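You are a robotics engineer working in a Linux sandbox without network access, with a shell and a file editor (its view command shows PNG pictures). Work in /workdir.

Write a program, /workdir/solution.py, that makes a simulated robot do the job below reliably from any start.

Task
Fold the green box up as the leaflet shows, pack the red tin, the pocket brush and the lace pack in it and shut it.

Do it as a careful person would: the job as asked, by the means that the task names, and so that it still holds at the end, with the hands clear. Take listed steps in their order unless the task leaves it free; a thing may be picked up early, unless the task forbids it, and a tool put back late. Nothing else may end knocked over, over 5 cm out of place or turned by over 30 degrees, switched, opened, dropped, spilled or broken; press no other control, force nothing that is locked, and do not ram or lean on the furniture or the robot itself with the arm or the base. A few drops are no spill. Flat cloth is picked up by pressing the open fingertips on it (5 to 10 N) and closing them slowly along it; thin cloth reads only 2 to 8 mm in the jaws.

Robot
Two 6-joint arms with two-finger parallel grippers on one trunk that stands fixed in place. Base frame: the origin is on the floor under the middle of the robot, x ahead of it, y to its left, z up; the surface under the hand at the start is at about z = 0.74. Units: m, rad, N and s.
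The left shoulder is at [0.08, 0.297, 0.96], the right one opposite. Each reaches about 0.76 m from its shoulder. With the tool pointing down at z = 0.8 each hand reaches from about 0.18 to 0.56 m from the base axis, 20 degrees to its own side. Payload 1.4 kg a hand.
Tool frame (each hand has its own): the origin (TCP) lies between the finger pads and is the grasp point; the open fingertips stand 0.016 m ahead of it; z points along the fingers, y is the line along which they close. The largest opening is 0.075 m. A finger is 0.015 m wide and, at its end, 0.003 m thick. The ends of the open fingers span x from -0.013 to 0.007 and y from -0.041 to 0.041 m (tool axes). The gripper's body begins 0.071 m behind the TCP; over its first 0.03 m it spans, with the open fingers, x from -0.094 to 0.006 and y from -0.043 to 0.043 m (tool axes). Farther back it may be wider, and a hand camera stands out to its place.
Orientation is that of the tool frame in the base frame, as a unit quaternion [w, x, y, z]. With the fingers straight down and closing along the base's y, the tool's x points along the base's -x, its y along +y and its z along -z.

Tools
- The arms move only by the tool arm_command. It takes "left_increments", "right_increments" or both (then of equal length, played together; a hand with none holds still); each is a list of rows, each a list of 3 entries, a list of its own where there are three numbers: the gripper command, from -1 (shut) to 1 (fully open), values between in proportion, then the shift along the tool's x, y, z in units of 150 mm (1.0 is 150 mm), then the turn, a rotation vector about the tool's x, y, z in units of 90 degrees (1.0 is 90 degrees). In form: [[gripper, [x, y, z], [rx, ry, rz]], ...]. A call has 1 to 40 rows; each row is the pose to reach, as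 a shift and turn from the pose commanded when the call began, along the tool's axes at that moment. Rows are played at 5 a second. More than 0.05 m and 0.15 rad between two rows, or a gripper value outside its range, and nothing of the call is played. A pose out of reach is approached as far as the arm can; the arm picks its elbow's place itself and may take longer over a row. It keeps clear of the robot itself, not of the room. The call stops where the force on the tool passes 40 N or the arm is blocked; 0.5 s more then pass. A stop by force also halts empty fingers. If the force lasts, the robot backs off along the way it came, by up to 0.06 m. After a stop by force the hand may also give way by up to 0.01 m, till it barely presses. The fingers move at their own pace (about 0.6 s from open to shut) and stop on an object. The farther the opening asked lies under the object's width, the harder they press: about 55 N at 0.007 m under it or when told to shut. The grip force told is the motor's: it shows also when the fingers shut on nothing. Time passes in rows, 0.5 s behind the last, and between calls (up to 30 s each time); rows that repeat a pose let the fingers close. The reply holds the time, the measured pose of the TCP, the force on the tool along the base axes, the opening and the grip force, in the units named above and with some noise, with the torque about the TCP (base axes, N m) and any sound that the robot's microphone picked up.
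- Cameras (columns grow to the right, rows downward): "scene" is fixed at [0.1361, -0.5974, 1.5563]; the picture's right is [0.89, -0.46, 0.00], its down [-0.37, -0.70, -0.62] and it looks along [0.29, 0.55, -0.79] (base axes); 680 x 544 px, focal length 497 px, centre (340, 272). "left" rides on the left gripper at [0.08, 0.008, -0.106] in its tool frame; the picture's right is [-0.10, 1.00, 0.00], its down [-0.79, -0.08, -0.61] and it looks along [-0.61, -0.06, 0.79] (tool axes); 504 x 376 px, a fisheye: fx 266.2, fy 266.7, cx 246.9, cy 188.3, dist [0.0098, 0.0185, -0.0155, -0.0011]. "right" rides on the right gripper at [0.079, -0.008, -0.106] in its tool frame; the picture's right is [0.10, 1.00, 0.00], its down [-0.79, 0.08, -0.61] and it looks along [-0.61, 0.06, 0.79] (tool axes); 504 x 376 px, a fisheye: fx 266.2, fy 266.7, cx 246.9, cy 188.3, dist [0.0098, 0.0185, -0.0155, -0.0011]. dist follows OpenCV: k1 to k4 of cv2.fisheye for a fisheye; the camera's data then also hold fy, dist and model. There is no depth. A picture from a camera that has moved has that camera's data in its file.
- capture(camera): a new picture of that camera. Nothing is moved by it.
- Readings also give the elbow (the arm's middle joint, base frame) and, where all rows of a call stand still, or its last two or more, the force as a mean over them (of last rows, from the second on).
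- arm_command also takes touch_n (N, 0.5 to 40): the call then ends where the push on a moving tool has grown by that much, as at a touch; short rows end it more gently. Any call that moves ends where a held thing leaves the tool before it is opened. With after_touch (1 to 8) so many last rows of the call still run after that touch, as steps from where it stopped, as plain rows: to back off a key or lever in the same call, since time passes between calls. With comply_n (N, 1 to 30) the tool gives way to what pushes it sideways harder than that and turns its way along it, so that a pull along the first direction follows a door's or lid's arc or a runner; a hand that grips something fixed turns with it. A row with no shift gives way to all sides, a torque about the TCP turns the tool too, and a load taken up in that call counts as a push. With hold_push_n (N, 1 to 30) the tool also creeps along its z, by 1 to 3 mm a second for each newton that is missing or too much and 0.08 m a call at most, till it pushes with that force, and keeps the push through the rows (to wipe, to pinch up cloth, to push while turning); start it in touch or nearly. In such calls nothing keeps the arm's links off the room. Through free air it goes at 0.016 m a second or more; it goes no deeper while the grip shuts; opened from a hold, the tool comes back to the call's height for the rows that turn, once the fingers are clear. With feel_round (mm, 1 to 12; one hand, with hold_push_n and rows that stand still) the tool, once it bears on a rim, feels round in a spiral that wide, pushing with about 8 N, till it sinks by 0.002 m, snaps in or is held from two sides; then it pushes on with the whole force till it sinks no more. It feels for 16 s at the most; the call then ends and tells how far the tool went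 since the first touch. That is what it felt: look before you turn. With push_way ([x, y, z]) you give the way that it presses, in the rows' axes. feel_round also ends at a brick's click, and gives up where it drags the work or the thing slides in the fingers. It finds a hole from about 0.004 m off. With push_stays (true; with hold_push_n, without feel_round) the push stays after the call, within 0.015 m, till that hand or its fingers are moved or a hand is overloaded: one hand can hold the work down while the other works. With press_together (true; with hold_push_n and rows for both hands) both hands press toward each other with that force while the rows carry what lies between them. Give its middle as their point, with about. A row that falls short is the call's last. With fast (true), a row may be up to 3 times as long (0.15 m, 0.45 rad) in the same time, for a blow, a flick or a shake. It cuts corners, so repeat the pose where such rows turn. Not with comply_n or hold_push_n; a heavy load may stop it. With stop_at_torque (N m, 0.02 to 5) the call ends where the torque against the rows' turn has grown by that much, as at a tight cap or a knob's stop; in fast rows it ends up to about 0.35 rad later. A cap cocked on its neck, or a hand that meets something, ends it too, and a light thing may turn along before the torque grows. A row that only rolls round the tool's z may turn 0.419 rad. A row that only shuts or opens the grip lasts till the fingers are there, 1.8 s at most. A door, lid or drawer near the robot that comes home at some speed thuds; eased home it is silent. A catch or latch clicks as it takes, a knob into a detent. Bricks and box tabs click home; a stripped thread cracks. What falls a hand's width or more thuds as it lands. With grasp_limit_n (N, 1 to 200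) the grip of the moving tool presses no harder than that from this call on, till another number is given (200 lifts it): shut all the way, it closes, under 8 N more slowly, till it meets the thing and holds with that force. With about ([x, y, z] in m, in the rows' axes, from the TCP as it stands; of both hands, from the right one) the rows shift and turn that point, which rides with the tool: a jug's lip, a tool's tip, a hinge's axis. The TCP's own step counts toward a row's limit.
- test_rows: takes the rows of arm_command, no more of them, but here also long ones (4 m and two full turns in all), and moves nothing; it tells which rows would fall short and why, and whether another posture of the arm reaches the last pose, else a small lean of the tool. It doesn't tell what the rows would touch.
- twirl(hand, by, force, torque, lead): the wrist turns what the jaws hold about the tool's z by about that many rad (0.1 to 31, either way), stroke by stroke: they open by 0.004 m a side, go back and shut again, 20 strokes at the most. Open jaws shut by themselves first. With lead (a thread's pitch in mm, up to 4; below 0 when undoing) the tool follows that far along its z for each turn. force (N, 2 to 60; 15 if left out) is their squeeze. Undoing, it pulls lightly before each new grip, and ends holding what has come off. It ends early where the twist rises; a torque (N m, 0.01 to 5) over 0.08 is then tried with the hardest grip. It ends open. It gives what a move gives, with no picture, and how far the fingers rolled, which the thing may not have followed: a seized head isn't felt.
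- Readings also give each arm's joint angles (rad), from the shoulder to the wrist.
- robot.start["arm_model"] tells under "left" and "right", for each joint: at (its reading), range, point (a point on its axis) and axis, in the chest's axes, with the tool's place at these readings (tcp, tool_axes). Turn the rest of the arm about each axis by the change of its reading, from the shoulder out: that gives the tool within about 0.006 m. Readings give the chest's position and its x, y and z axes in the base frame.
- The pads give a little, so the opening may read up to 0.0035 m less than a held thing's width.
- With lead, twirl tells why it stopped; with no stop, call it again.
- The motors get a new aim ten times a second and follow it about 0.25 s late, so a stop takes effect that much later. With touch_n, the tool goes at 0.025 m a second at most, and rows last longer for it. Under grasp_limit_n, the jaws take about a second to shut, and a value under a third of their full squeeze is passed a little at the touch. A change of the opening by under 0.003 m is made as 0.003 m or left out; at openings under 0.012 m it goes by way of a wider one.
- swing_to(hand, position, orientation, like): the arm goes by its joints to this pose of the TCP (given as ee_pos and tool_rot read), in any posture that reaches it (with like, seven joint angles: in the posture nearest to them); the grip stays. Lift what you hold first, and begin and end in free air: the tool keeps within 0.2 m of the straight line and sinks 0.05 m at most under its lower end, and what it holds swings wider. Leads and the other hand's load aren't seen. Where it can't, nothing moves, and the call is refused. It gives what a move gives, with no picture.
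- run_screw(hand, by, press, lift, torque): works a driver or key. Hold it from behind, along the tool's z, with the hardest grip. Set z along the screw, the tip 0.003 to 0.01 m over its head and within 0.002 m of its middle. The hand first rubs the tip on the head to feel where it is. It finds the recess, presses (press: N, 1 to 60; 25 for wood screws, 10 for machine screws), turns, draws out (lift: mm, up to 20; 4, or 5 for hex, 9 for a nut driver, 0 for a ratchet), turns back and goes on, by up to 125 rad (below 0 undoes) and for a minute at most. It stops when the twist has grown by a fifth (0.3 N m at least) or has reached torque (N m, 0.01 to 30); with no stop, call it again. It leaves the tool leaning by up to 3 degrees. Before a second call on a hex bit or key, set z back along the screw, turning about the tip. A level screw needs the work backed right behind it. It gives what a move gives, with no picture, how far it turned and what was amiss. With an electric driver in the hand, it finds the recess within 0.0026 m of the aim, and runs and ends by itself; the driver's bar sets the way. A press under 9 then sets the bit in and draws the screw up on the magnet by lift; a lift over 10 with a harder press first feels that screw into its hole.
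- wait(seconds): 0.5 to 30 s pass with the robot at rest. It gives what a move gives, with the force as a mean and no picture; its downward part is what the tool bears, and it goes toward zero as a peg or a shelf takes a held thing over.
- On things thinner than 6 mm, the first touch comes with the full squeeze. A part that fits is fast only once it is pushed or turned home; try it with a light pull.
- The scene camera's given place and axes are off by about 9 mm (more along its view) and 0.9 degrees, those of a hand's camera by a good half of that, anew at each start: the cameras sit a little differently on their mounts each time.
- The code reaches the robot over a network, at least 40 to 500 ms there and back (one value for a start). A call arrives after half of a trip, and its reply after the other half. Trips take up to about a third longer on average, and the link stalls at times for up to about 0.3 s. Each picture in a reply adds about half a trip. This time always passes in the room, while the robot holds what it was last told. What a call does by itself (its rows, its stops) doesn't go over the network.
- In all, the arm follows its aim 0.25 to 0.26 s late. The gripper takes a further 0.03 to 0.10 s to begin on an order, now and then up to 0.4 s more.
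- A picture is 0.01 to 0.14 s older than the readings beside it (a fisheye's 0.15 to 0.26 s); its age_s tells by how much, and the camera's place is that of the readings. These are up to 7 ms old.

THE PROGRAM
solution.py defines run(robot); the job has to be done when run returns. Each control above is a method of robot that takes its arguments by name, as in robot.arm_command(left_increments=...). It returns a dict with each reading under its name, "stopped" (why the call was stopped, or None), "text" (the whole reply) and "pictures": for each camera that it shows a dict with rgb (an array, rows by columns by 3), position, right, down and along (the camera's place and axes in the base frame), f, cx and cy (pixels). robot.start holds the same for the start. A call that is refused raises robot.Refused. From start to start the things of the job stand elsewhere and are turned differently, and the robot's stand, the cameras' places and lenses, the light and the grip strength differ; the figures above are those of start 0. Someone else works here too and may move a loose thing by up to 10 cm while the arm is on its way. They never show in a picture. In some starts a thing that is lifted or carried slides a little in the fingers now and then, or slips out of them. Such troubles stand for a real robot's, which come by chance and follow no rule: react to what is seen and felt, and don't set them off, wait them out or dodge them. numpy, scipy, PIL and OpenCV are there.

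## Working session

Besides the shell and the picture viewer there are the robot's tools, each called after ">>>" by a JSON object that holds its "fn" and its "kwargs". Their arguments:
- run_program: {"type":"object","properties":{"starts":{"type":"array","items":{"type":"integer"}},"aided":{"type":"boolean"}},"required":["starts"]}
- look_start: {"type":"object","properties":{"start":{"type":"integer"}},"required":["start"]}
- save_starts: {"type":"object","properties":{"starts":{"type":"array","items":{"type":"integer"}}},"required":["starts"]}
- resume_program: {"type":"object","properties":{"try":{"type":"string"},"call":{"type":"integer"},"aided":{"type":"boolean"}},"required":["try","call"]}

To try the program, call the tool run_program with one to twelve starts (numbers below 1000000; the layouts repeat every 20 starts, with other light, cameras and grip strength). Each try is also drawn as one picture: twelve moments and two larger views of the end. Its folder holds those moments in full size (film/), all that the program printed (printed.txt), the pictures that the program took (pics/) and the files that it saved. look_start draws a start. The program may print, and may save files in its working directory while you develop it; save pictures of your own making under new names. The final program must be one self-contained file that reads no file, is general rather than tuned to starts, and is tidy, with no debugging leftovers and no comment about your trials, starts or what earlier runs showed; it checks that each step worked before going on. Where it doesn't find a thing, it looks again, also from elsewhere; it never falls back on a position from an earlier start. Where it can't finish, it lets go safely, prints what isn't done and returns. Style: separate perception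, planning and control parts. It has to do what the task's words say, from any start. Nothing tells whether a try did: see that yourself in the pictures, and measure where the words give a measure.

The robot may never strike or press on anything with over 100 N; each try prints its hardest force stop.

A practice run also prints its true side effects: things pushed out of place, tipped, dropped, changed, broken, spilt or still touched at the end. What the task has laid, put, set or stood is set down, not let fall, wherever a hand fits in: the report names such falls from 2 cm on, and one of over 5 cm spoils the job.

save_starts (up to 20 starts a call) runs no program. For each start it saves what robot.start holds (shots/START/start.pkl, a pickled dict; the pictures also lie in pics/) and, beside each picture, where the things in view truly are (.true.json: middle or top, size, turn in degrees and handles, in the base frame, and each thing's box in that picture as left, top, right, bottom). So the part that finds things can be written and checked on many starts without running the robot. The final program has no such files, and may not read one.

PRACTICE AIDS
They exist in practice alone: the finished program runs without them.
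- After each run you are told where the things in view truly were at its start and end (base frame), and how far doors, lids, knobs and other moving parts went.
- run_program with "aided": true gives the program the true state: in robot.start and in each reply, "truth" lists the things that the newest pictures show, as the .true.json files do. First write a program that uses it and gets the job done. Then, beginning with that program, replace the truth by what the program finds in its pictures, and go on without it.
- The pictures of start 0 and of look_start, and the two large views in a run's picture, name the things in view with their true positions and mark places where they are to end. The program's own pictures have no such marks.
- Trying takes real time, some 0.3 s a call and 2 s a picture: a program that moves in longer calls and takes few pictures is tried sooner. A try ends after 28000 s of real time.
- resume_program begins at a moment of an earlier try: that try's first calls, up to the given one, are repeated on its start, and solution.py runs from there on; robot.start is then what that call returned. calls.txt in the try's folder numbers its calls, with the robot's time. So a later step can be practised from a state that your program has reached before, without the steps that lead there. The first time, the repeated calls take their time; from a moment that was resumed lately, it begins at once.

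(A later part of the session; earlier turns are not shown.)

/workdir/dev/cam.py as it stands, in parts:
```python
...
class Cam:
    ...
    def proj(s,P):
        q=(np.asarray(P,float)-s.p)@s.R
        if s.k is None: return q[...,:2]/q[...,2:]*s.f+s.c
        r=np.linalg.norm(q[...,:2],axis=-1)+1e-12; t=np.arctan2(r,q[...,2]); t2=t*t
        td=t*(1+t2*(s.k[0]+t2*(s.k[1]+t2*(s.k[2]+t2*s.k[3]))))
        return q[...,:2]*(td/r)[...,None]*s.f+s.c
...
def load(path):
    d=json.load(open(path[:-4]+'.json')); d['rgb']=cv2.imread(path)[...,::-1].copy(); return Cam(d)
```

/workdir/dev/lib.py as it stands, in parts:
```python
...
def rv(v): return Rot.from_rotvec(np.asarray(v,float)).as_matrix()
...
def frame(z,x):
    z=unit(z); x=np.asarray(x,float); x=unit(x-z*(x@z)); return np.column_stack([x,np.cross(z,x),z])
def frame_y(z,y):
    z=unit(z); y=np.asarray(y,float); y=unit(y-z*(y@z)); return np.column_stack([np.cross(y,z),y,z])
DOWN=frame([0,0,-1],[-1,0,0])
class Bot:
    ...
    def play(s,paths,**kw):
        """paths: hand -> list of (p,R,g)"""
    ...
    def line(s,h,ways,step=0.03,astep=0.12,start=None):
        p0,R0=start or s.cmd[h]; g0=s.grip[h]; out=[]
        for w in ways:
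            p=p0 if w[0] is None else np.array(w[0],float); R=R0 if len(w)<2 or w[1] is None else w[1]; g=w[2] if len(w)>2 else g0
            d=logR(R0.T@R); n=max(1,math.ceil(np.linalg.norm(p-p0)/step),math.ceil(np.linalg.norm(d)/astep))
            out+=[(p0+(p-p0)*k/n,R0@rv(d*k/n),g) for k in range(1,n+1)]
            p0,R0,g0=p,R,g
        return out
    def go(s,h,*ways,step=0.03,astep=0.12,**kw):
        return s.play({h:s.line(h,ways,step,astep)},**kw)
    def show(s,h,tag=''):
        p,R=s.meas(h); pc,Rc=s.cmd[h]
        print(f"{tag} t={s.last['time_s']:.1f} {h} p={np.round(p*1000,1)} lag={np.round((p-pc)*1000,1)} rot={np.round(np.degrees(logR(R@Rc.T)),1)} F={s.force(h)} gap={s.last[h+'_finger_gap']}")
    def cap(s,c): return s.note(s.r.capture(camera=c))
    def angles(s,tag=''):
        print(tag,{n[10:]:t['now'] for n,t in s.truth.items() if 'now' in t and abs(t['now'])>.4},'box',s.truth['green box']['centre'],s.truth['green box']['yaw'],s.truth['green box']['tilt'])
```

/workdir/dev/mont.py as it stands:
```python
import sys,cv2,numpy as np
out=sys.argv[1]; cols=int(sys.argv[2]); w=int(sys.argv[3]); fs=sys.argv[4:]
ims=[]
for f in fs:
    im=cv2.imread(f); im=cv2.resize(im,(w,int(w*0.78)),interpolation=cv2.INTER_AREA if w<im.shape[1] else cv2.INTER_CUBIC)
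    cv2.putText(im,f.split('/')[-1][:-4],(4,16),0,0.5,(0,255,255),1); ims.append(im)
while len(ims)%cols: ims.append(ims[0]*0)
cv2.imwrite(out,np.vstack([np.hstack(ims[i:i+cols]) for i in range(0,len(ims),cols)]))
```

View /workdir/v/m.png

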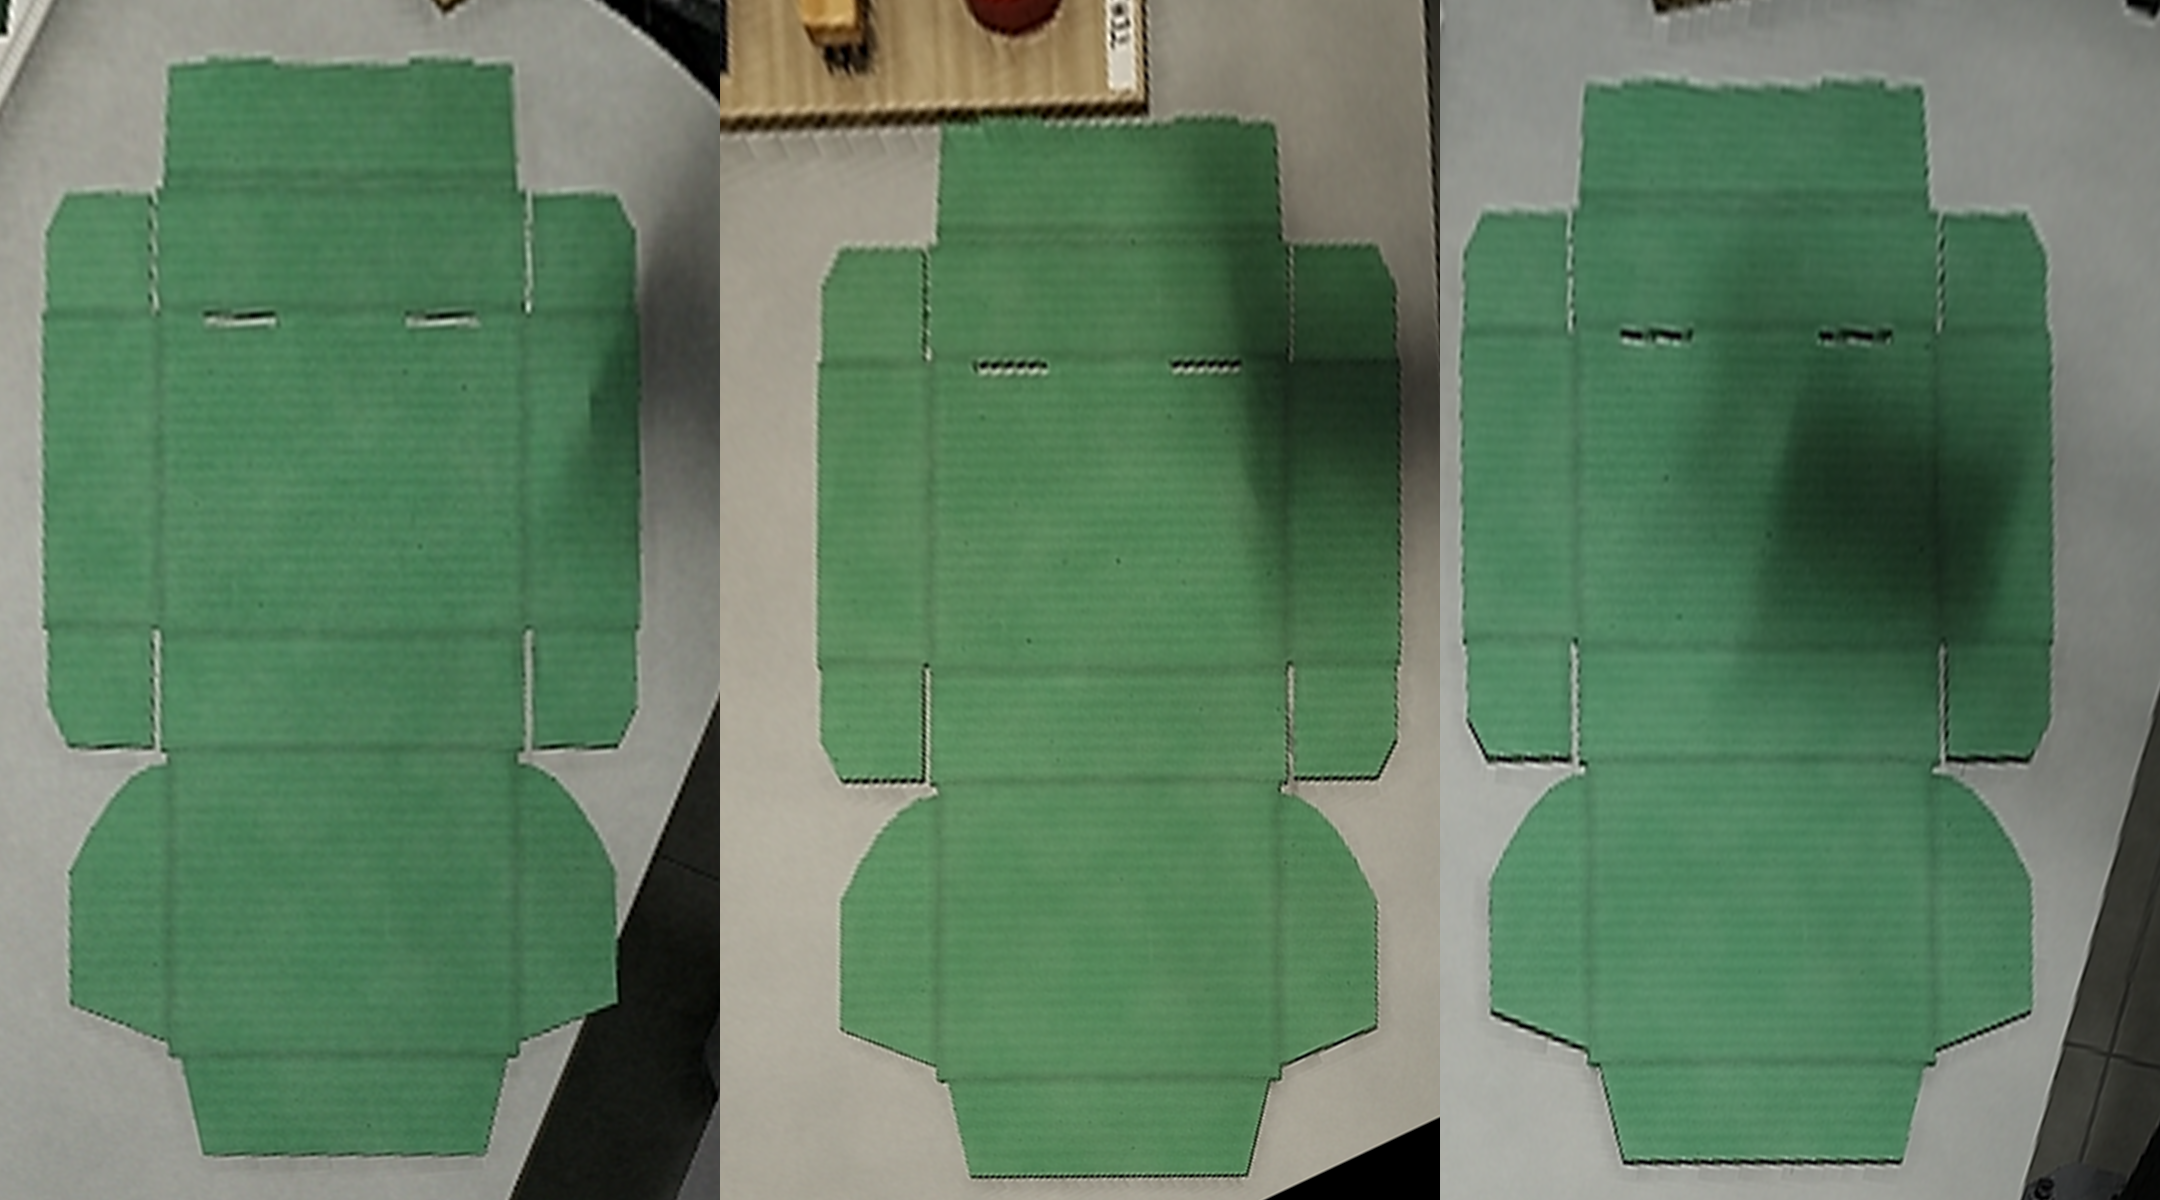

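```bash
cd /workdir
python3 - <<'E'
import pickle,numpy as np
for i in (0,5,9):
  d=pickle.load(open(f'/workdir/shots/{i}/start.pkl','rb'))
  for h in ('left','right'):
    m=d['arm_model'][h]; P=np.array(m['point']); A=np.array(m['axis']); q=np.array(m['at']); T=np.array(m['tool_axes']).T; tcp=np.array(m['tcp'])
    y=A[1]; x=np.cross(y,[0,0,1])
    f=lambda v:(round(np.hypot(v@x,v[2]),4),round(np.arctan2(v@x,v[2]),4),round(v@y,4))
    a=f(P[3]-P[1]); b=f(P[4]-P[3]); W=P[6]+A[6]*((P[5]-P[6])@A[6]); c=f(W-P[4])
    print(h,round((P[1]-P[0])@x,4),a,b,c,'|',round(a[1]-q[1],4),round(b[1]-q[1]-q[3],4),round(c[1]-q[1]-q[3]-q[4],4),np.round(T.T@(W-tcp),4), round(np.arctan2(x[1],x[0]),4),q[0],q[5],q[6],np.round(A[5]@x,2),A[6]@T[:,2])
E
```

```text
left 0.02 (np.float64(0.264), np.float64(0.0513), np.float64(-0.0)) (np.float64(0.2522), np.float64(1.6932), np.float64(0.0)) (np.float64(0.0741), np.float64(3.1379), np.float64(0.0)) | -0.0 -0.2399 0.0003 [-4.400e-02  1.000e-04 -1.663e-01] -0.14 0.13998 1.56888 0.1405 1.0 -1.00001801
right 0.02 (np.float64(0.264), np.float64(0.3746), np.float64(-0.0001)) (np.float64(0.2522), np.float64(1.6236), np.float64(0.0)) (np.float64(0.074), np.float64(3.1389), np.float64(-0.0)) | -0.0001 -0.2399 -0.0004 [-0.044  -0.     -0.1663] 0.808 0.80809 1.57848 0.80529 -1.0 1.0000641
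left 0.02 (np.float64(0.264), np.float64(0.1001), np.float64(0.0)) (np.float64(0.2522), np.float64(1.5791), np.float64(-0.0)) (np.float64(0.074), np.float64(3.1382), np.float64(0.0)) | 0.0001 -0.2401 -0.001 [-0.0441  0.     -0.1662] 0.4875 -0.48747 1.59401 -0.48485 1.0 -0.99994234
right 0.02 (np.float64(0.264), np.float64(0.2757), np.float64(-0.0)) (np.float64(0.2522), np.float64(1.6514), np.float64(0.0)) (np.float64(0.074), np.float64(3.1361), np.float64(-0.0001)) | -0.0001 -0.2402 -0.0001 [-4.400e-02 -1.000e-04 -1.663e-01] 0.307 0.307 1.56137 0.3077 -1.0 0.9999181300000001
left 0.0201 (np.float64(0.264), np.float64(0.0929), np.float64(0.0001)) (np.float64(0.2522), np.float64(1.4272), np.float64(-0.0001)) (np.float64(0.074), np.float64(3.1312), np.float64(0.0001)) | -0.0001 -0.2399 -0.0011 [-0.0441  0.     -0.1664] 0.606 -0.60598 1.5886 -0.60284 1.0 -0.99999884
right 0.02 (np.float64(0.264), np.float64(0.2694), np.float64(0.0001)) (np.float64(0.2522), np.float64(1.6566), np.float64(-0.0)) (np.float64(0.074), np.float64(3.1404), np.float64(0.0)) | 0.0001 -0.2399 -0.0008 [-0.044   0.     -0.1663] 0.5355 0.53547 1.56608 0.53529 -1.0 1.00002122
```

```bash
cd /workdir; cat >> dev/lib.py <<'E'
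BASE={'left':np.array([0.06,0.3,0.96]),'right':np.array([0.06,-0.3,0.96])}
def ik(h,p,R):
    """returns (margin, joints dict)"""
    W=np.asarray(p)+R@[-0.044,0,-0.1663]; d=W-BASE[h]; az=math.atan2(d[1],d[0])
    er=np.array([math.cos(az),math.sin(az),0]); n=np.array([-er[1],er[0],0]); z=R[:,2]
    dl=math.asin(np.clip(z@n,-1,1)); a=math.atan2(z@er,z[2])%(2*np.pi)
    u=math.sin(a)*er+[0,0,math.cos(a)]; w=-math.cos(a)*er+[0,0,math.sin(a)]
    roll=math.atan2(np.cross(-w,R[:,0])@z,-w@R[:,0])
    P4=W-0.074*u; S=BASE[h]+0.02*er; r=(P4-S)@er; zz=P4[2]-S[2]; D=math.hypot(r,zz)
    c=(D*D-0.264**2-0.2522**2)/(2*0.264*0.2522); e=math.acos(np.clip(c,-1,1))
    q1=math.atan2(r,zz)-math.atan2(0.2522*math.sin(e),0.264+0.2522*math.cos(e)); q3=e+0.24; q4=a-q1-q3
    E=S+0.264*(math.sin(q1)*er+[0,0,math.cos(q1)])
    m=min((0.5162-D)*10,3.054-q3,1.536-abs(q4),1.536-abs(dl),2.059-abs(roll),2.059-q1,q1+1.536)
    return m,dict(az=az,q1=q1,q3=q3,q4=q4,dl=dl,roll=roll,D=D,pts=[S,E,P4,W])
def Rz(a): return rv([0,0,a])
E
cat > dev/e2.py <<'E'
def run(robot):
    b=Bot(robot)
    t=b.truth['green box']; c=np.array([*t['centre'][:2],0.74]); B=Rz(np.radians(t['yaw']))
    W=lambda x,y,z:c+B@np.array([x,y,z])/1000
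    def tcp(tip,R,off=(0,0,16)): return tip-R@np.array(off)/1000
    # holder
    RL=B@frame([0,0.5,-0.87],[0,1,0]) 
    RL=B@frame([0,0.5,-0.87],[0,-1,0])
    pl=tcp(W(0,-45,3),RL); print(ik('left',pl,RL)[0])
    # lifter: open gripper, outer finger (+y or -y) beyond the edge
    RR=B@frame_y([-0.35,0,-0.94],[-1,0,0]); 
    if ik('right',W(150,30,20),RR)[0]<0: RR=RR@Rz(np.pi)
    s=np.sign((B.T@RR)[0,1]); off=(0,37.5*s,16)
    print(ik('right',tcp(W(160,40,0),RR,off),RR))
    b.go('right',(tcp(W(165,40,60),RR,off),RR,1))
    b.go('left',(pl+[0,0,0.08],RL,-1),(pl+[0,0,0.015],))
    b.show('left')
    rep=b.go('left',(pl-[0,0,0.02],),step=0.004,touch_n=5);b.show('left','touch');print(rep['text'])
    rep=b.play({'left':[(*b.cmd['left'],-1)]*8},hold_push_n=12,push_stays=True);b.show('left','push');print(rep['text'])
    b.cap('right')
    b.go('right',(tcp(W(165,40,12),RR,off),));b.show('right')
    rep=b.go('right',(tcp(W(165,40,-15),RR,off),),step=0.003,touch_n=3);b.show('right','touch')
    b.cap('right')
    p=b.cmd['right'][0]
    b.go('right',(p+B@[-0.020,0,0],),step=0.004);b.show('right','in');b.cap('right');b.angles()
    p=b.cmd['right'][0]
    for k in range(1,4):
        b.go('right',(p+B@[-0.002*k,0,0.005*k],),step=0.003);b.show('right','up');b.cap('right');b.angles()
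    b.cap('scene')
E
cat dev/lib.py dev/e2.py > solution.py
```

```text
(no output)
```

>>> {"fn": "run_program", "kwargs": {"starts": [0], "aided": true}}

```text
start 0: the program ran to its end; ended at 26 s after 17 calls; force stops 0; side effects: none; picture: runs/003_start0/film.png
truly, at the start (base frame, m): green box middle [0.463, -0.123, 0.741], turned 157.0 degrees; red tin middle [0.521, 0.194, 0.757], turned 31.0 degrees; green box inside top [0.462, -0.125, 0.743], turned 157.0 degrees; pocket brush middle [0.478, 0.267, 0.758], turned 31.0 degrees; lace pack middle [0.437, 0.335, 0.756], turned 31.0 degrees; green box right side middle [0.351, -0.077, 0.741], turned to -0.0 degrees (shut 90.0, open 0.0); green box right front ear middle [0.393, 0.022, 0.741], turned to -0.0 degrees (shut 90.0, open 0.0); green box right back ear middle [0.31, -0.176, 0.741], turned to 0.0 degrees (shut 90.0, open 0.0); goods board middle [0.483, 0.258, 0.744], turned 31.0 degrees; green box front wall middle [0.506, -0.021, 0.741], turned to -0.0 degrees (shut 90.0, open 0.0); green box back wall middle [0.42, -0.226, 0.741], turned to -0.0 degrees (shut 90.0, open 0.0); green box wall top middle [0.518, 0.009, 0.741], turned to -0.0 degrees (shut 90.0, open 0.0); green box right lid wing middle [0.277, -0.284, 0.741], turned to 0.0 degrees (shut 90.0, open 0.0); green box inner wall middle [0.53, 0.038, 0.741], turned to -0.0 degrees (shut 90.0, open 0.0); green box lid middle [0.379, -0.323, 0.741], turned to 0.0 degrees (shut 90.0, open 0.0); green box left side middle [0.574, -0.17, 0.741], turned to 0.0 degrees (shut 90.0, open 0.0)
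truly, at the end (base frame, m): green box middle [0.463, -0.123, 0.741], turned 157.0 degrees; red tin middle [0.521, 0.194, 0.757], turned 31.0 degrees; green box inside top [0.462, -0.125, 0.743], turned 157.0 degrees; pocket brush middle [0.478, 0.267, 0.758], turned 31.0 degrees; lace pack middle [0.437, 0.335, 0.756], turned 31.0 degrees; green box right side middle [0.351, -0.077, 0.741], turned to -0.0 degrees (shut 90.0, open 0.0); green box front wall middle [0.506, -0.021, 0.741], turned to -0.0 degrees (shut 90.0, open 0.0); green box right back ear middle [0.31, -0.176, 0.741], turned to 0.0 degrees (shut 90.0, open 0.0); green box wall top middle [0.518, 0.009, 0.741], turned to -0.0 degrees (shut 90.0, open 0.0); green box right front ear middle [0.393, 0.022, 0.741], turned to -0.0 degrees (shut 90.0, open 0.0); green box inner wall middle [0.53, 0.038, 0.741], turned to -0.0 degrees (shut 90.0, open 0.0); green box back wall middle [0.42, -0.226, 0.741], turned to -0.0 degrees (shut 90.0, open 0.0); green box left side middle [0.574, -0.17, 0.741], turned to 0.0 degrees (shut 90.0, open 0.0); green box left front ear middle [0.615, -0.071, 0.741], turned to -0.0 degrees (shut 90.0, open 0.0); green box right lid wing middle [0.277, -0.284, 0.741], turned to 0.0 degrees (shut 90.0, open 0.0); green box left back ear middle [0.532, -0.269, 0.741], turned to 0.0 degrees (shut 90.0, open 0.0)
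truly, parts that move: green box right side turns from 90 (shut) to 0 (open) degrees: -0 at the start, -0 to -0 on the way, -0 at the end; green box right front ear turns from 90 (shut) to 0 (open) degrees: -0 at the start, -0 to -0 on the way, -0 at the end; green box right back ear turns from 90 (shut) to 0 (open) degrees: 0 at the start, 0 to 0 on the way, 0 at the end; green box front wall turns from 90 (shut) to 0 (open) degrees: -0 at the start, -0 to -0 on the way, -0 at the end; green box back wall turns from 90 (shut) to 0 (open) degrees: -0 at the start, -0 to -0 on the way, -0 at the end; green box wall top turns from 90 (shut) to 0 (open) degrees: -0 at the start, -0 to -0 on the way, -0 at the end; green box right lid wing turns from 90 (shut) to 0 (open) degrees: 0 at the start, 0 to 0 on the way, 0 at the end; green box inner wall turns from 90 (shut) to 0 (open) degrees: -0 at the start, -0 to -0 on the way, -0 at the end
1]
right_torque: [-0.02, 0.03, 0.02]
right_finger_gap: 0.075
right_finger_force: 0.1
right_joint angles: [0.843, 0.412, 0.0, 1.993, 0.616, 1.906, -0.335]
right_elbow: [0.1441, -0.206, 1.2019]
left joints allow a turn about the tool's z of: [0.873, 0.0]
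chest position: [0.0, 0.0, 0.96]
chest axes: [[1.0, 0.0, 0.0], [0.0, 1.0, 0.0], [0.0, 0.0, 1.0]]
stopped in row 4 (left hand): the force on the tool changed by as much as was asked; the commanded pose now lies on the row's line, as far along as the tool got
push t=11.6 left p=[466.5 -74.2 801.1] lag=[ -5.8 -17.9 -31.9] rot=[-0.6  0.3 -0. ] F=[-3.1  1.7  0.4] gap=0.0
time_s: 11.6
left_ee_pos: [0.4665, -0.0742, 0.8011]
left_tool_rot: [0.138, 0.776, 0.579, -0.208]
left_contact_force: [-3.1, 1.7, 0.4]
left_mean force: [0.52, 0.33, 0.44]
left_still pressing with: 12
left_torque: [-0.05, -0.02, -0.02]
left_finger_gap: 0.0
left_finger_force: 42.5
left_joint angles: [0.67, 1.309, 0.0, 0.452, 1.206, 1.093, -1.148]
left_elbow: [0.2762, 0.1291, 1.028]
right_ee_pos: [0.3242, -0.1064, 0.831]
right_tool_rot: [0.099, -0.539, 0.824, -0.146]
right_contact_force: [-0.3, -0.1, -0.3]
right_mean force: [0.3, -0.04, 0.04]
right_torque: [-0.03, -0.03, -0.01]
right_finger_gap: 0.075
right_finger_force: 0.0
right_joint angles: [0.843, 0.412, 0.0, 1.993, 0.616, 1.906, -0.335]
right_elbow: [0.1441, -0.206, 1.2019]
left joints allow a turn about the tool's z of: [0.873, 0.0]
chest position: [0.0, 0.0, 0.96]
chest axes: [[1.0, 0.0, 0.0], [0.0, 1.0, 0.0], [0.0, 0.0, 1.0]]
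 t=13.7 right p=[ 324.1 -106.1  783. ] lag=[1.4 0.8 2.9] rot=[ 0.4 -0.1 -0.6] F=[-1.1 -1.8  1.8] gap=0.075
STOPPED stopped in row 2 (right hand): the force on the tool changed by as much as was asked; the commanded pose now lies on the row's line, as far along as the tool got
touch t=15.2 right p=[ 324.2 -106.8  781. ] lag=[0. 0. 0.] rot=[0. 0. 0.] F=[ 0.7  0.7 -0.4] gap=0.075
in t=17.8 right p=[ 341.3 -114.1  783.7] lag=[-1.3  0.5  2.7] rot=[-0.1 -0.2 -0.1] F=[-1.6 -0.8  0.9] gap=0.075
 {} box [0.463, -0.123, 0.741] 157.0 0
up t=19.9 right p=[ 342.3 -116.5  784.8] lag=[-2.2 -1.1 -1.2] rot=[-0.4 -0.  -0.2] F=[-0.1 -0.2 -3. ] gap=0.075
 {} box [0.463, -0.123, 0.741] 157.0 0
up t=22.0 right p=[ 344.  -117.   790.6] lag=[-2.3 -0.8 -0.4] rot=[-0.5 -0.1 -0.2] F=[-1.1 -0.8 -1.7] gap=0.075
 {} box [0.463, -0.123, 0.741] 157.0 0
up t=24.1 right p=[ 345.5 -117.8  795.8] lag=[-2.6 -0.8 -0.2] rot=[-0.5 -0.1 -0.2] F=[ 0.4  0.  -1.1] gap=0.075
 {} box [0.463, -0.123, 0.741] 157.0 0
```

```bash
cd /workdir; grep -v -E '^(left_|right_|chest|time_s)' runs/003_start0/printed.txt | cut -c1-400 | head -20; python3 dev/mont.py v/m.png 2 620 runs/003_start0/pics/0*7_right.png runs/003_start0/film/11*; ls runs/003_start0/pics runs/003_start0/film
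```

```text
-0.07615180069782457
(0.993324041287114, {'az': 0.8332510669552743, 'q1': 0.5716292125859721, 'q3': 2.060675958712886, 'q4': 0.38709168814709516, 'dl': -0.3356801138873958, 'roll': -0.35684871949002445, 'D': 0.31681487228349253, 'pts': [array([ 0.07344946, -0.28519757,  0.96      ]), array([ 0.16949529, -0.17948987,  1.18202946]), array([ 0.28501123, -0.05235345,  0.99737509]), array([ 0.29107694, -0.04567755,  0.9239
 t=7.3 left p=[471.8 -54.5 839.7] lag=[-11.9  19.7  67.8] rot=[2.1 1.  6.2] F=[-2.5  2.   0.1] gap=0.0
STOPPED stopped in row 4 (left hand): the force on the tool changed by as much as was asked; the commanded pose now lies on the row's line, as far along as the tool got
touch t=9.1 left p=[472.3 -56.3 833. ] lag=[0. 0. 0.] rot=[0. 0. 0.] F=[ 0.4  0.  -0.3] gap=0.0
left joints allow a turn about the tool's z of: [0.873, 0.0]
stopped in row 4 (left hand): the force on the tool changed by as much as was asked; the commanded pose now lies on the row's line, as far along as the tool got
push t=11.6 left p=[466.5 -74.2 801.1] lag=[ -5.8 -17.9 -31.9] rot=[-0.6  0.3 -0. ] F=[-3.1  1.7  0.4] gap=0.0
left joints allow a turn about the tool's z of: [0.873, 0.0]
 t=13.7 right p=[ 324.1 -106.1  783. ] lag=[1.4 0.8 2.9] rot=[ 0.4 -0.1 -0.6] F=[-1.1 -1.8  1.8] gap=0.075
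STOPPED stopped in row 2 (right hand): the force on the tool changed by as much as was asked; the commanded pose now lies on the row's line, as far along as the tool got
touch t=15.2 right p=[ 324.2 -106.8  781. ] lag=[0. 0. 0.] rot=[0. 0. 0.] F=[ 0.7  0.7 -0.4] gap=0.075
in t=17.8 right p=[ 341.3 -114.1  783.7] lag=[-1.3  0.5  2.7] rot=[-0.1 -0.2 -0.1] F=[-1.6 -0.8  0.9] gap=0.075
 {} box [0.463, -0.123, 0.741] 157.0 0
up t=19.9 right p=[ 342.3 -116.5  784.8] lag=[-2.2 -1.1 -1.2] rot=[-0.4 -0.  -0.2] F=[-0.1 -0.2 -3. ] gap=0.075
 {} box [0.463, -0.123, 0.741] 157.0 0
up t=22.0 right p=[ 344.  -117.   790.6] lag=[-2.3 -0.8 -0.4] rot=[-0.5 -0.1 -0.2] F=[-1.1 -0.8 -1.7] gap=0.075
 {} box [0.463, -0.123, 0.741] 157.0 0
up t=24.1 right p=[ 345.5 -117.8  795.8] lag=[-2.6 -0.8 -0.2] rot=[-0.5 -0.1 -0.2] F=[ 0.4  0.  -1.1] gap=0.075
 {} box [0.463, -0.123, 0.741] 157.0 0
runs/003_start0/film:
00_0s.png
01_0s.png
02_7s.png
03_7s.png
04_14s.png
05_14s.png
06_20s.png
07_20s.png
08_25s.png
09_25s.png
10_26s.png
11_26s.png

runs/003_start0/pics:
000_left.json
000_left.png
000_right.json
000_right.png
000_scene.json
000_scene.png
006_right.json
006_right.png
010_right.json
010_right.png
012_right.json
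012_right.png
015_right.json
015_right.png
017_right.json
017_right.png
019_right.json
019_right.png
020_scene.json
020_scene.png
```

```bash
cd /workdir; python3 dev/mont.py v/m.png 2 680 runs/003_start0/pics/020_scene.png runs/003_start0/pics/012_right.png
```

```text
(no output)
```

View /workdir/v/m.png

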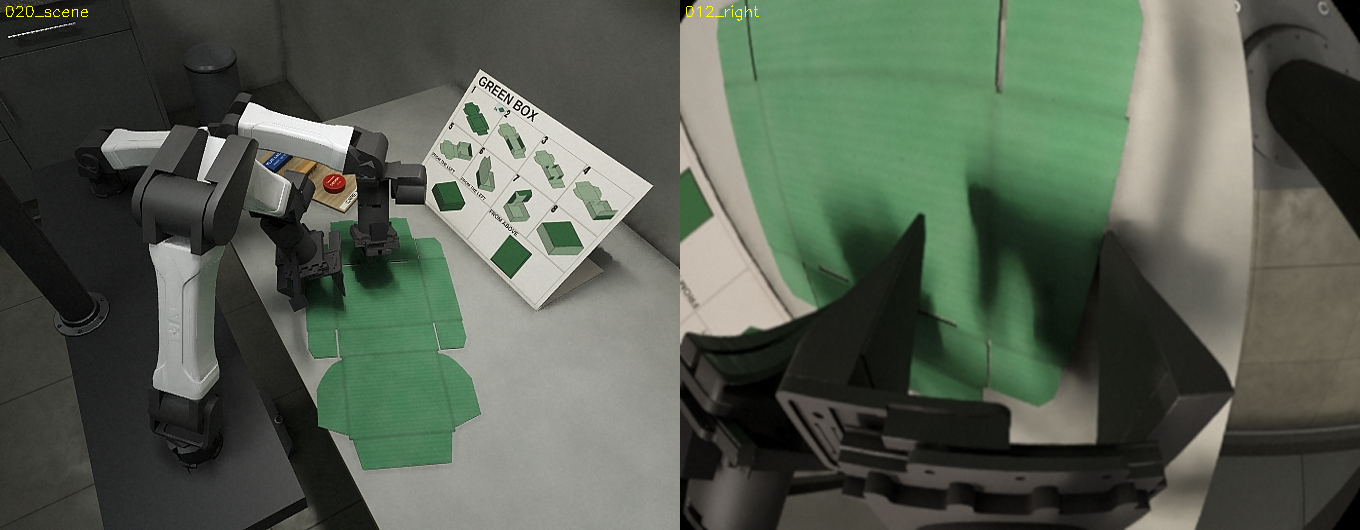

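```bash
cd /workdir
cat > dev/model.py <<'E'
import cv2
def _mirror(poly): return [(-x,y) for x,y in poly][::-1]
_SIDE=[(91.5,-78.2),(149.5,-78.2),(149.5,78.2),(91.5,78.2)]
_EAR=[(95,78.2),(148,78.2),(148,118),(139,136.5),(95,136.5)]
_FEAR=[(x,-y) for x,y in _EAR][::-1]
_WING=[(87.1,143),(100,147),(113,158),(126,176),(136,199),(136,263),(87.1,282)]
PANELS=[ # name,parent,pivot,axis,outline
 ('base',None,(0,0),(1,0),[(-91.5,-81.5),(91.5,-81.5),(91.5,81.5),(-91.5,81.5)]),
 ('right side','base',(91.5,0),(0,-1),_SIDE),
 ('left side','base',(-91.5,0),(0,1),_mirror(_SIDE)),
 ('right front ear','right side',(0,-78.2),(-1,0),_FEAR),
 ('left front ear','left side',(0,-78.2),(-1,0),_mirror(_FEAR)),
 ('right back ear','right side',(0,78.2),(1,0),_EAR),
 ('left back ear','left side',(0,78.2),(1,0),_mirror(_EAR)),
 ('front wall','base',(0,-81.5),(-1,0),[(-91,-139.5),(91,-139.5),(91,-81.5),(-91,-81.5)]),
 ('wall top','front wall',(0,-139.5),(-1,0),[(-88,-146.3),(88,-146.3),(88,-139.5),(-88,-139.5)]),
 ('inner wall','wall top',(0,-146.3),(-1,0),[(-86.5,-203),(86.5,-203),(87.5,-146.3),(-87.5,-146.3)]),
 ('back wall','base',(0,81.5),(1,0),[(-91,81.5),(91,81.5),(91,139.5),(-91,139.5)]),
 ('lid','back wall',(0,139.5),(1,0),[(-87.1,139.5),(87.1,139.5),(87.1,292.7),(-87.1,292.7)]),
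 ('right lid wing','lid',(87.1,0),(0,-1),_WING),
 ('left lid wing','lid',(-87.1,0),(0,1),_mirror(_WING)),
 ('lid flap','lid',(0,292.7),(1,0),[(-82,292.7),(82,292.7),(71,342),(-71,342)])]
NAMES=[p[0] for p in PANELS]
def panel_frames(ang):
    """ang: name->deg. frames map flat coords (m, z=0 at mid card) to box coords (z=0 on the table)"""
    F={}
    for n,par,pv,ax,_ in PANELS:
        if par is None: F[n]=(np.eye(3),np.array([0,0,0.0015])); continue
        Rp,tp=F[par]; R=rv(np.array([*ax,0])*math.radians(ang.get(n,0))); c=np.array([*pv,0])/1000
        F[n]=(Rp@R,Rp@(c-R@c)+tp)
    return F
POLY=[np.array(p[4])/1000 for p in PANELS]
def inside(poly,q):
    e=np.roll(poly,-1,0)-poly
    return np.all(e[:,0]*(q[:,None,1]-poly[:,1])-e[:,1]*(q[:,None,0]-poly[:,0])>=0,1)
def _samples(step=0.006):
    out=[]
    for i,poly in enumerate(POLY):
        for a,b in zip(poly,np.roll(poly,-1,0)):
            L=np.linalg.norm(b-a); t=(b-a)/L; n=max(1,round(L/step))
            for k in range(n): out.append((i,*(a+(b-a)*(k+.5)/n),*t))
    o=np.array(out); return o[:,0].astype(int),o[:,1:3],o[:,3:5]
S_PANEL,S_XY,S_T=_samples()
def greenness(rgb):
    f=rgb.astype(np.float32); r,g,b=f[...,0],f[...,1],f[...,2]
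    return np.minimum(g-r,2.0*(g-b))/(g+r+14)
def hits(F,o,D):
    """distance along rays o+t*D to each panel (inf if missed)"""
    T=np.full((len(PANELS),len(D)),np.inf)
    for i,n in enumerate(NAMES):
        R,t=F[n]; ol=(o-t)@R; dl=D@R
        with np.errstate(divide='ignore',invalid='ignore'): s=-ol[2]/dl[:,2]
        ok=(s>0)&np.isfinite(s); s=np.where(ok,s,0)
        ok&=inside(POLY[i],ol[:2]+dl[:,:2]*s[:,None]); T[i,ok]=s[ok]
    return T
def sample(img,uv):
    uv=uv.astype(np.float32); return cv2.remap(img,uv[...,0],uv[...,1],cv2.INTER_LINEAR,borderMode=cv2.BORDER_REPLICATE)
def fit_flat(cam,c,B,spans=(24,16,10,6,4,3,3),prior=(0.02,0.1)):
    """camera pose (p,R) such that the flat blank at origin c, axes B fits"""
    import copy; cam=copy.copy(cam); G=cv2.GaussianBlur(greenness(cam.rgb),(0,0),0.7); V=cam.rgb.max(2).astype(np.float32); H,Wd=G.shape
    out2=np.column_stack([S_T[:,1],-S_T[:,0]])
    q=S_XY+out2*0.006; free=~np.any([inside(p,q) for p in POLY],0)
    q=S_XY+out2*0.002; free&=~np.any([inside(p,q) for p in POLY],0)
    to3=lambda xy,z:c+np.column_stack([xy,np.full(len(xy),z)])@B.T
    P=to3(S_XY[free],0.003); Pt=to3((S_XY+S_T*.001)[free],0.003); Po=to3((S_XY+out2*.001)[free],0.003)
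    p0,R0=cam.p.copy(),cam.R.copy(); x=np.zeros(6); piv=p0+R0[:,2]*0.0
    def setx(x): cam.R=rv(x[3:])@R0; cam.p=p0+x[:3]
    for L in spans:
        setx(x); uv=cam.proj(P); t=cam.proj(Pt)-uv; n=np.column_stack([t[:,1],-t[:,0]]); n/=np.linalg.norm(n,axis=1)[:,None]
        n*=np.sign(np.sum(n*(cam.proj(Po)-uv),1))[:,None]
        s=np.arange(-L-3,L+3.1,.5); pts=uv[:,None]+n[:,None]*s[:,None]; g=sample(G,pts); v=sample(V,pts)
        d=g[:,:-6]-g[:,6:]; ok2=(sample(G,pts)[:,:-6]>0.12)&(g[:,6:]<0.1)
        d=np.where(ok2,d,0)*np.exp(-.5*(s[3:-3]/L)**2); k=d.argmax(1); I=np.arange(len(k))
        good=(d[I,k]>0.08)&(uv[:,0]>4)&(uv[:,0]<Wd-5)&(uv[:,1]>4)&(uv[:,1]<H-5)&(v[I,np.minimum(k+10,len(s)-1)]>v[I,k]*0.55)
        dg=np.maximum(g[:,:-1]-g[:,1:],0); idx=k[:,None]+np.arange(6); w=dg[I[:,None],idx]**2+1e-12
        e=np.sum(w*(s[idx]+.25),1)/w.sum(1); tgt=uv+n*e[:,None]
        for _ in range(3):
            res=lambda x:(setx(x),np.sum((cam.proj(P)-tgt)*n,1))[1][good]
            r=res(x); J=np.column_stack([(res(x+np.eye(6)[i]*1e-5)-r)/1e-5 for i in range(6)])
            sg=max(L/5,0.5); w=1/(1+(r/sg)**2)**2/(2*sg)**2
            Pr=np.diag([prior[0]**-2]*3+[prior[1]**-2]*3); Hs=J.T@(J*w[:,None])+Pr
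            x=x-np.linalg.solve(Hs,J.T@(w*r)+Pr@x)
    r=res(x)
    return cam,dict(n=int((abs(r)<1).sum()),tot=int(good.sum()),rms=float(np.sqrt(np.mean(np.minimum(abs(r),2)**2))),H=Hs,uv=cam.proj(P),good=good,r=r,idx=np.flatnonzero(free)[good],scale=np.abs(np.sum((cam.proj(Po)-cam.proj(P))*n,1))[good])
E
cat > dev/e3.py <<'E'
import json
def run(robot):
    b=Bot(robot); rng=np.random.default_rng(1); log=[]
    t=b.truth['green box']; c=np.array([*t['centre'][:2],0.74]); B=Rz(np.radians(t['yaw']))
    for h in ('right','left'):
        o='left' if h=='right' else 'right'
        b.go(o,([0.25,0.42 if o=='left' else -0.48,0.98],DOWN))
        k=0
        while k<16:
            p=c+B@[rng.uniform(-.12,.12),rng.uniform(-.15,.15),rng.uniform(.06,.2)]
            az=math.atan2(*(p-BASE[h])[1::-1])
            R=rv([*rng.uniform(-.6,.6,2),0])@Rz(az+rng.uniform(-1.8,1.8))@DOWN
            if ik(h,p,R)[0]<0.25 or p[0]>0.58: continue
            if any(ik(h,q,Q)[0]<0.05 for q,Q,_ in b.line(h,[(p,R)])): continue
            look=R@[-.3,0,.95]; hit=B.T@(p+look*(p[2]-.74)/-look[2]-c)
            if abs(hit[0])>.1 or not -.12<hit[1]<.22: continue
            k+=1
            b.go(h,(p,R),(None,),(None,),step=0.04,astep=0.14); rep=b.cap(h); pic=rep['pictures'][h]
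            log.append(dict(h=h,q=b.last[h+'_joint angles'],p=b.last[h+'_ee_pos'],rot=b.last[h+'_tool_rot'],F=b.last[h+'_contact_force'],cmd=(p,R),pic=pic,c=c,B=B))
    import pickle; pickle.dump((log,robot.start['arm_model']),open('log.pkl','wb'))
E
cat dev/lib.py dev/e3.py > solution.py
```

```text
(no output)
```

>>> {"fn": "run_program", "kwargs": {"starts": [14,13], "aided": true}}

```text
start 14: the program ran to its end; ended at 133 s after 66 calls; force stops 0; side effects: none; picture: runs/004_start14/film.png
truly, at the start (base frame, m): green box middle [0.362, -0.159, 0.741], turned 175.0 degrees; red tin middle [0.261, 0.217, 0.757], turned -117.0 degrees; green box inside top [0.362, -0.161, 0.743], turned 175.0 degrees; pocket brush middle [0.337, 0.178, 0.758], turned -117.0 degrees; lace pack middle [0.408, 0.142, 0.756], turned -117.0 degrees; goods board middle [0.328, 0.183, 0.744], turned -117.0 degrees; green box right side middle [0.242, -0.148, 0.741], turned to -0.0 degrees (shut 90.0, open 0.0); green box right front ear middle [0.252, -0.041, 0.741], turned to -0.0 degrees (shut 90.0, open 0.0); green box front wall middle [0.373, -0.049, 0.741], turned to -0.0 degrees (shut 90.0, open 0.0); green box right back ear middle [0.232, -0.255, 0.741], turned to 0.0 degrees (shut 90.0, open 0.0); green box back wall middle [0.352, -0.269, 0.741], turned to -0.0 degrees (shut 90.0, open 0.0); green box wall top middle [0.376, -0.017, 0.741], turned to -0.0 degrees (shut 90.0, open 0.0); green box inner wall middle [0.379, 0.015, 0.741], turned to -0.0 degrees (shut 90.0, open 0.0); green box left side middle [0.482, -0.171, 0.741], turned to 0.0 degrees (shut 90.0, open 0.0); green box left front ear middle [0.492, -0.063, 0.741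], turned to -0.0 degrees (shut 90.0, open 0.0); green box left back ear middle [0.472, -0.278, 0.741], turned to 0.0 degrees (shut 90.0, open 0.0)
truly, at the end (base frame, m): green box middle [0.362, -0.159, 0.741], turned 175.0 degrees; red tin middle [0.261, 0.217, 0.757], turned -117.0 degrees; green box inside top [0.362, -0.161, 0.743], turned 175.0 degrees; pocket brush middle [0.337, 0.178, 0.758], turned -117.0 degrees; lace pack middle [0.408, 0.142, 0.756], turned -117.0 degrees; green box front wall middle [0.373, -0.049, 0.741], turned to -0.0 degrees (shut 90.0, open 0.0); green box wall top middle [0.376, -0.017, 0.741], turned to -0.0 degrees (shut 90.0, open 0.0); green box right side middle [0.242, -0.148, 0.741], turned to -0.0 degrees (shut 90.0, open 0.0); green box right front ear middle [0.252, -0.041, 0.741], turned to -0.0 degrees (shut 90.0, open 0.0); green box left side middle [0.482, -0.171, 0.741], turned to 0.0 degrees (shut 90.0, open 0.0); green box inner wall middle [0.379, 0.015, 0.741], turned to -0.0 degrees (shut 90.0, open 0.0); green box back wall middle [0.352, -0.269, 0.741], turned to -0.0 degrees (shut 90.0, open 0.0); green box left front ear middle [0.492, -0.063, 0.741], turned to -0.0 degrees (shut 90.0, open 0.0); green box right back ear middle [0.232, -0.255, 0.741], turned to 0.0 degrees (shut 90.0, open 0.0); green box left back ear middle [0.472, -0.278, 0.741], turned to 0.0 degrees (shut 90.0, open 0.0); green box lid middle [0.342, -0.375, 0.741], turned to 0.0 degrees (shut 90.0, open 0.0)
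truly, parts that move: green box right side turns from 90 (shut) to 0 (open) degrees: -0 at the start, -0 to -0 on the way, -0 at the end; green box right front ear turns from 90 (shut) to 0 (open) degrees: -0 at the start, -0 to -0 on the way, -0 at the end; green box front wall turns from 90 (shut) to 0 (open) degrees: -0 at the start, -0 to -0 on the way, -0 at the end; green box right back ear turns from 90 (shut) to 0 (open) degrees: 0 at the start, 0 to 0 on the way, 0 at the end; green box back wall turns from 90 (shut) to 0 (open) degrees: -0 at the start, -0 to -0 on the way, -0 at the end; green box wall top turns from 90 (shut) to 0 (open) degrees: -0 at the start, -0 to -0 on the way, -0 at the end; green box inner wall turns from 90 (shut) to 0 (open) degrees: -0 at the start, -0 to -0 on the way, -0 at the end; green box left side turns from 90 (shut) to 0 (open) degrees: 0 at the start, 0 to 0 on the way, 0 at the end

start 13: the program ran to its end; ended at 118 s after 66 calls; force stops 0; side effects: none; picture: runs/004_start13/film.png
truly, at the start (base frame, m): green box middle [0.419, -0.118, 0.741], turned -177.0 degrees; red tin middle [0.454, 0.15, 0.757], turned -89.0 degrees; green box inside top [0.419, -0.119, 0.743], turned -177.0 degrees; pocket brush middle [0.539, 0.151, 0.758], turned -89.0 degrees; lace pack middle [0.619, 0.152, 0.756], turned -89.0 degrees; green box right side middle [0.299, -0.123, 0.741], turned to -0.0 degrees (shut 90.0, open 0.0); green box right front ear middle [0.294, -0.016, 0.741], turned to -0.0 degrees (shut 90.0, open 0.0); green box right back ear middle [0.304, -0.231, 0.741], turned to 0.0 degrees (shut 90.0, open 0.0); green box front wall middle [0.414, -0.007, 0.741], turned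 to -0.0 degrees (shut 90.0, open 0.0); green box wall top middle [0.413, 0.025, 0.741], turned to -0.0 degrees (shut 90.0, open 0.0); green box inner wall middle [0.412, 0.057, 0.741], turned to -0.0 degrees (shut 90.0, open 0.0); green box back wall middle [0.424, -0.228, 0.741], turned to -0.0 degrees (shut 90.0, open 0.0); green box right lid wing middle [0.32, -0.342, 0.741], turned to 0.0 degrees (shut 90.0, open 0.0); green box left side middle [0.54, -0.112, 0.741], turned to 0.0 degrees (shut 90.0, open 0.0); green box left front ear middle [0.535, -0.005, 0.741], turned to -0.0 degrees (shut 90.0, open 0.0); green box lid middle [0.429, -0.334, 0.741], turned to 0.0 degrees (shut 90.0, open 0.0)
truly, at the end (base frame, m): green box middle [0.419, -0.118, 0.741], turned -177.0 degrees; red tin middle [0.454, 0.15, 0.757], turned -89.0 degrees; green box inside top [0.419, -0.119, 0.743], turned -177.0 degrees; pocket brush middle [0.539, 0.151, 0.758], turned -89.0 degrees; lace pack middle [0.619, 0.152, 0.756], turned -89.0 degrees; green box front wall middle [0.414, -0.007, 0.741], turned to -0.0 degrees (shut 90.0, open 0.0); green box wall top middle [0.413, 0.025, 0.741], turned to -0.0 degrees (shut 90.0, open 0.0); green box right side middle [0.299, -0.123, 0.741], turned to -0.0 degrees (shut 90.0, open 0.0); green box right front ear middle [0.294, -0.016, 0.741], turned to -0.0 degrees (shut 90.0, open 0.0); green box inner wall middle [0.412, 0.057, 0.741], turned to -0.0 degrees (shut 90.0, open 0.0); green box left side middle [0.54, -0.112, 0.741], turned to 0.0 degrees (shut 90.0, open 0.0); green box back wall middle [0.424, -0.228, 0.741], turned to -0.0 degrees (shut 90.0, open 0.0); green box left front ear middle [0.535, -0.005, 0.741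], turned to -0.0 degrees (shut 90.0, open 0.0); green box right back ear middle [0.304, -0.231, 0.741], turned to 0.0 degrees (shut 90.0, open 0.0); green box left back ear middle [0.544, -0.22, 0.741], turned to 0.0 degrees (shut 90.0, open 0.0); green box right lid wing middle [0.32, -0.342, 0.741], turned to 0.0 degrees (shut 90.0, open 0.0)
truly, parts that move: green box right side turns from 90 (shut) to 0 (open) degrees: -0 at the start, -0 to -0 on the way, -0 at the end; green box right front ear turns from 90 (shut) to 0 (open) degrees: -0 at the start, -0 to -0 on the way, -0 at the end; green box right back ear turns from 90 (shut) to 0 (open) degrees: 0 at the start, 0 to 0 on the way, 0 at the end; green box front wall turns from 90 (shut) to 0 (open) degrees: -0 at the start, -0 to -0 on the way, -0 at the end; green box wall top turns from 90 (shut) to 0 (open) degrees: -0 at the start, -0 to -0 on the way, -0 at the end; green box inner wall turns from 90 (shut) to 0 (open) degrees: -0 at the start, -0 to -0 on the way, -0 at the end; green box back wall turns from 90 (shut) to 0 (open) degrees: -0 at the start, -0 to -0 on the way, -0 at the end; green box right lid wing turns from 90 (shut) to 0 (open) degrees: 0 at the start, 0 to 0 on the way, 0 at the end
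```

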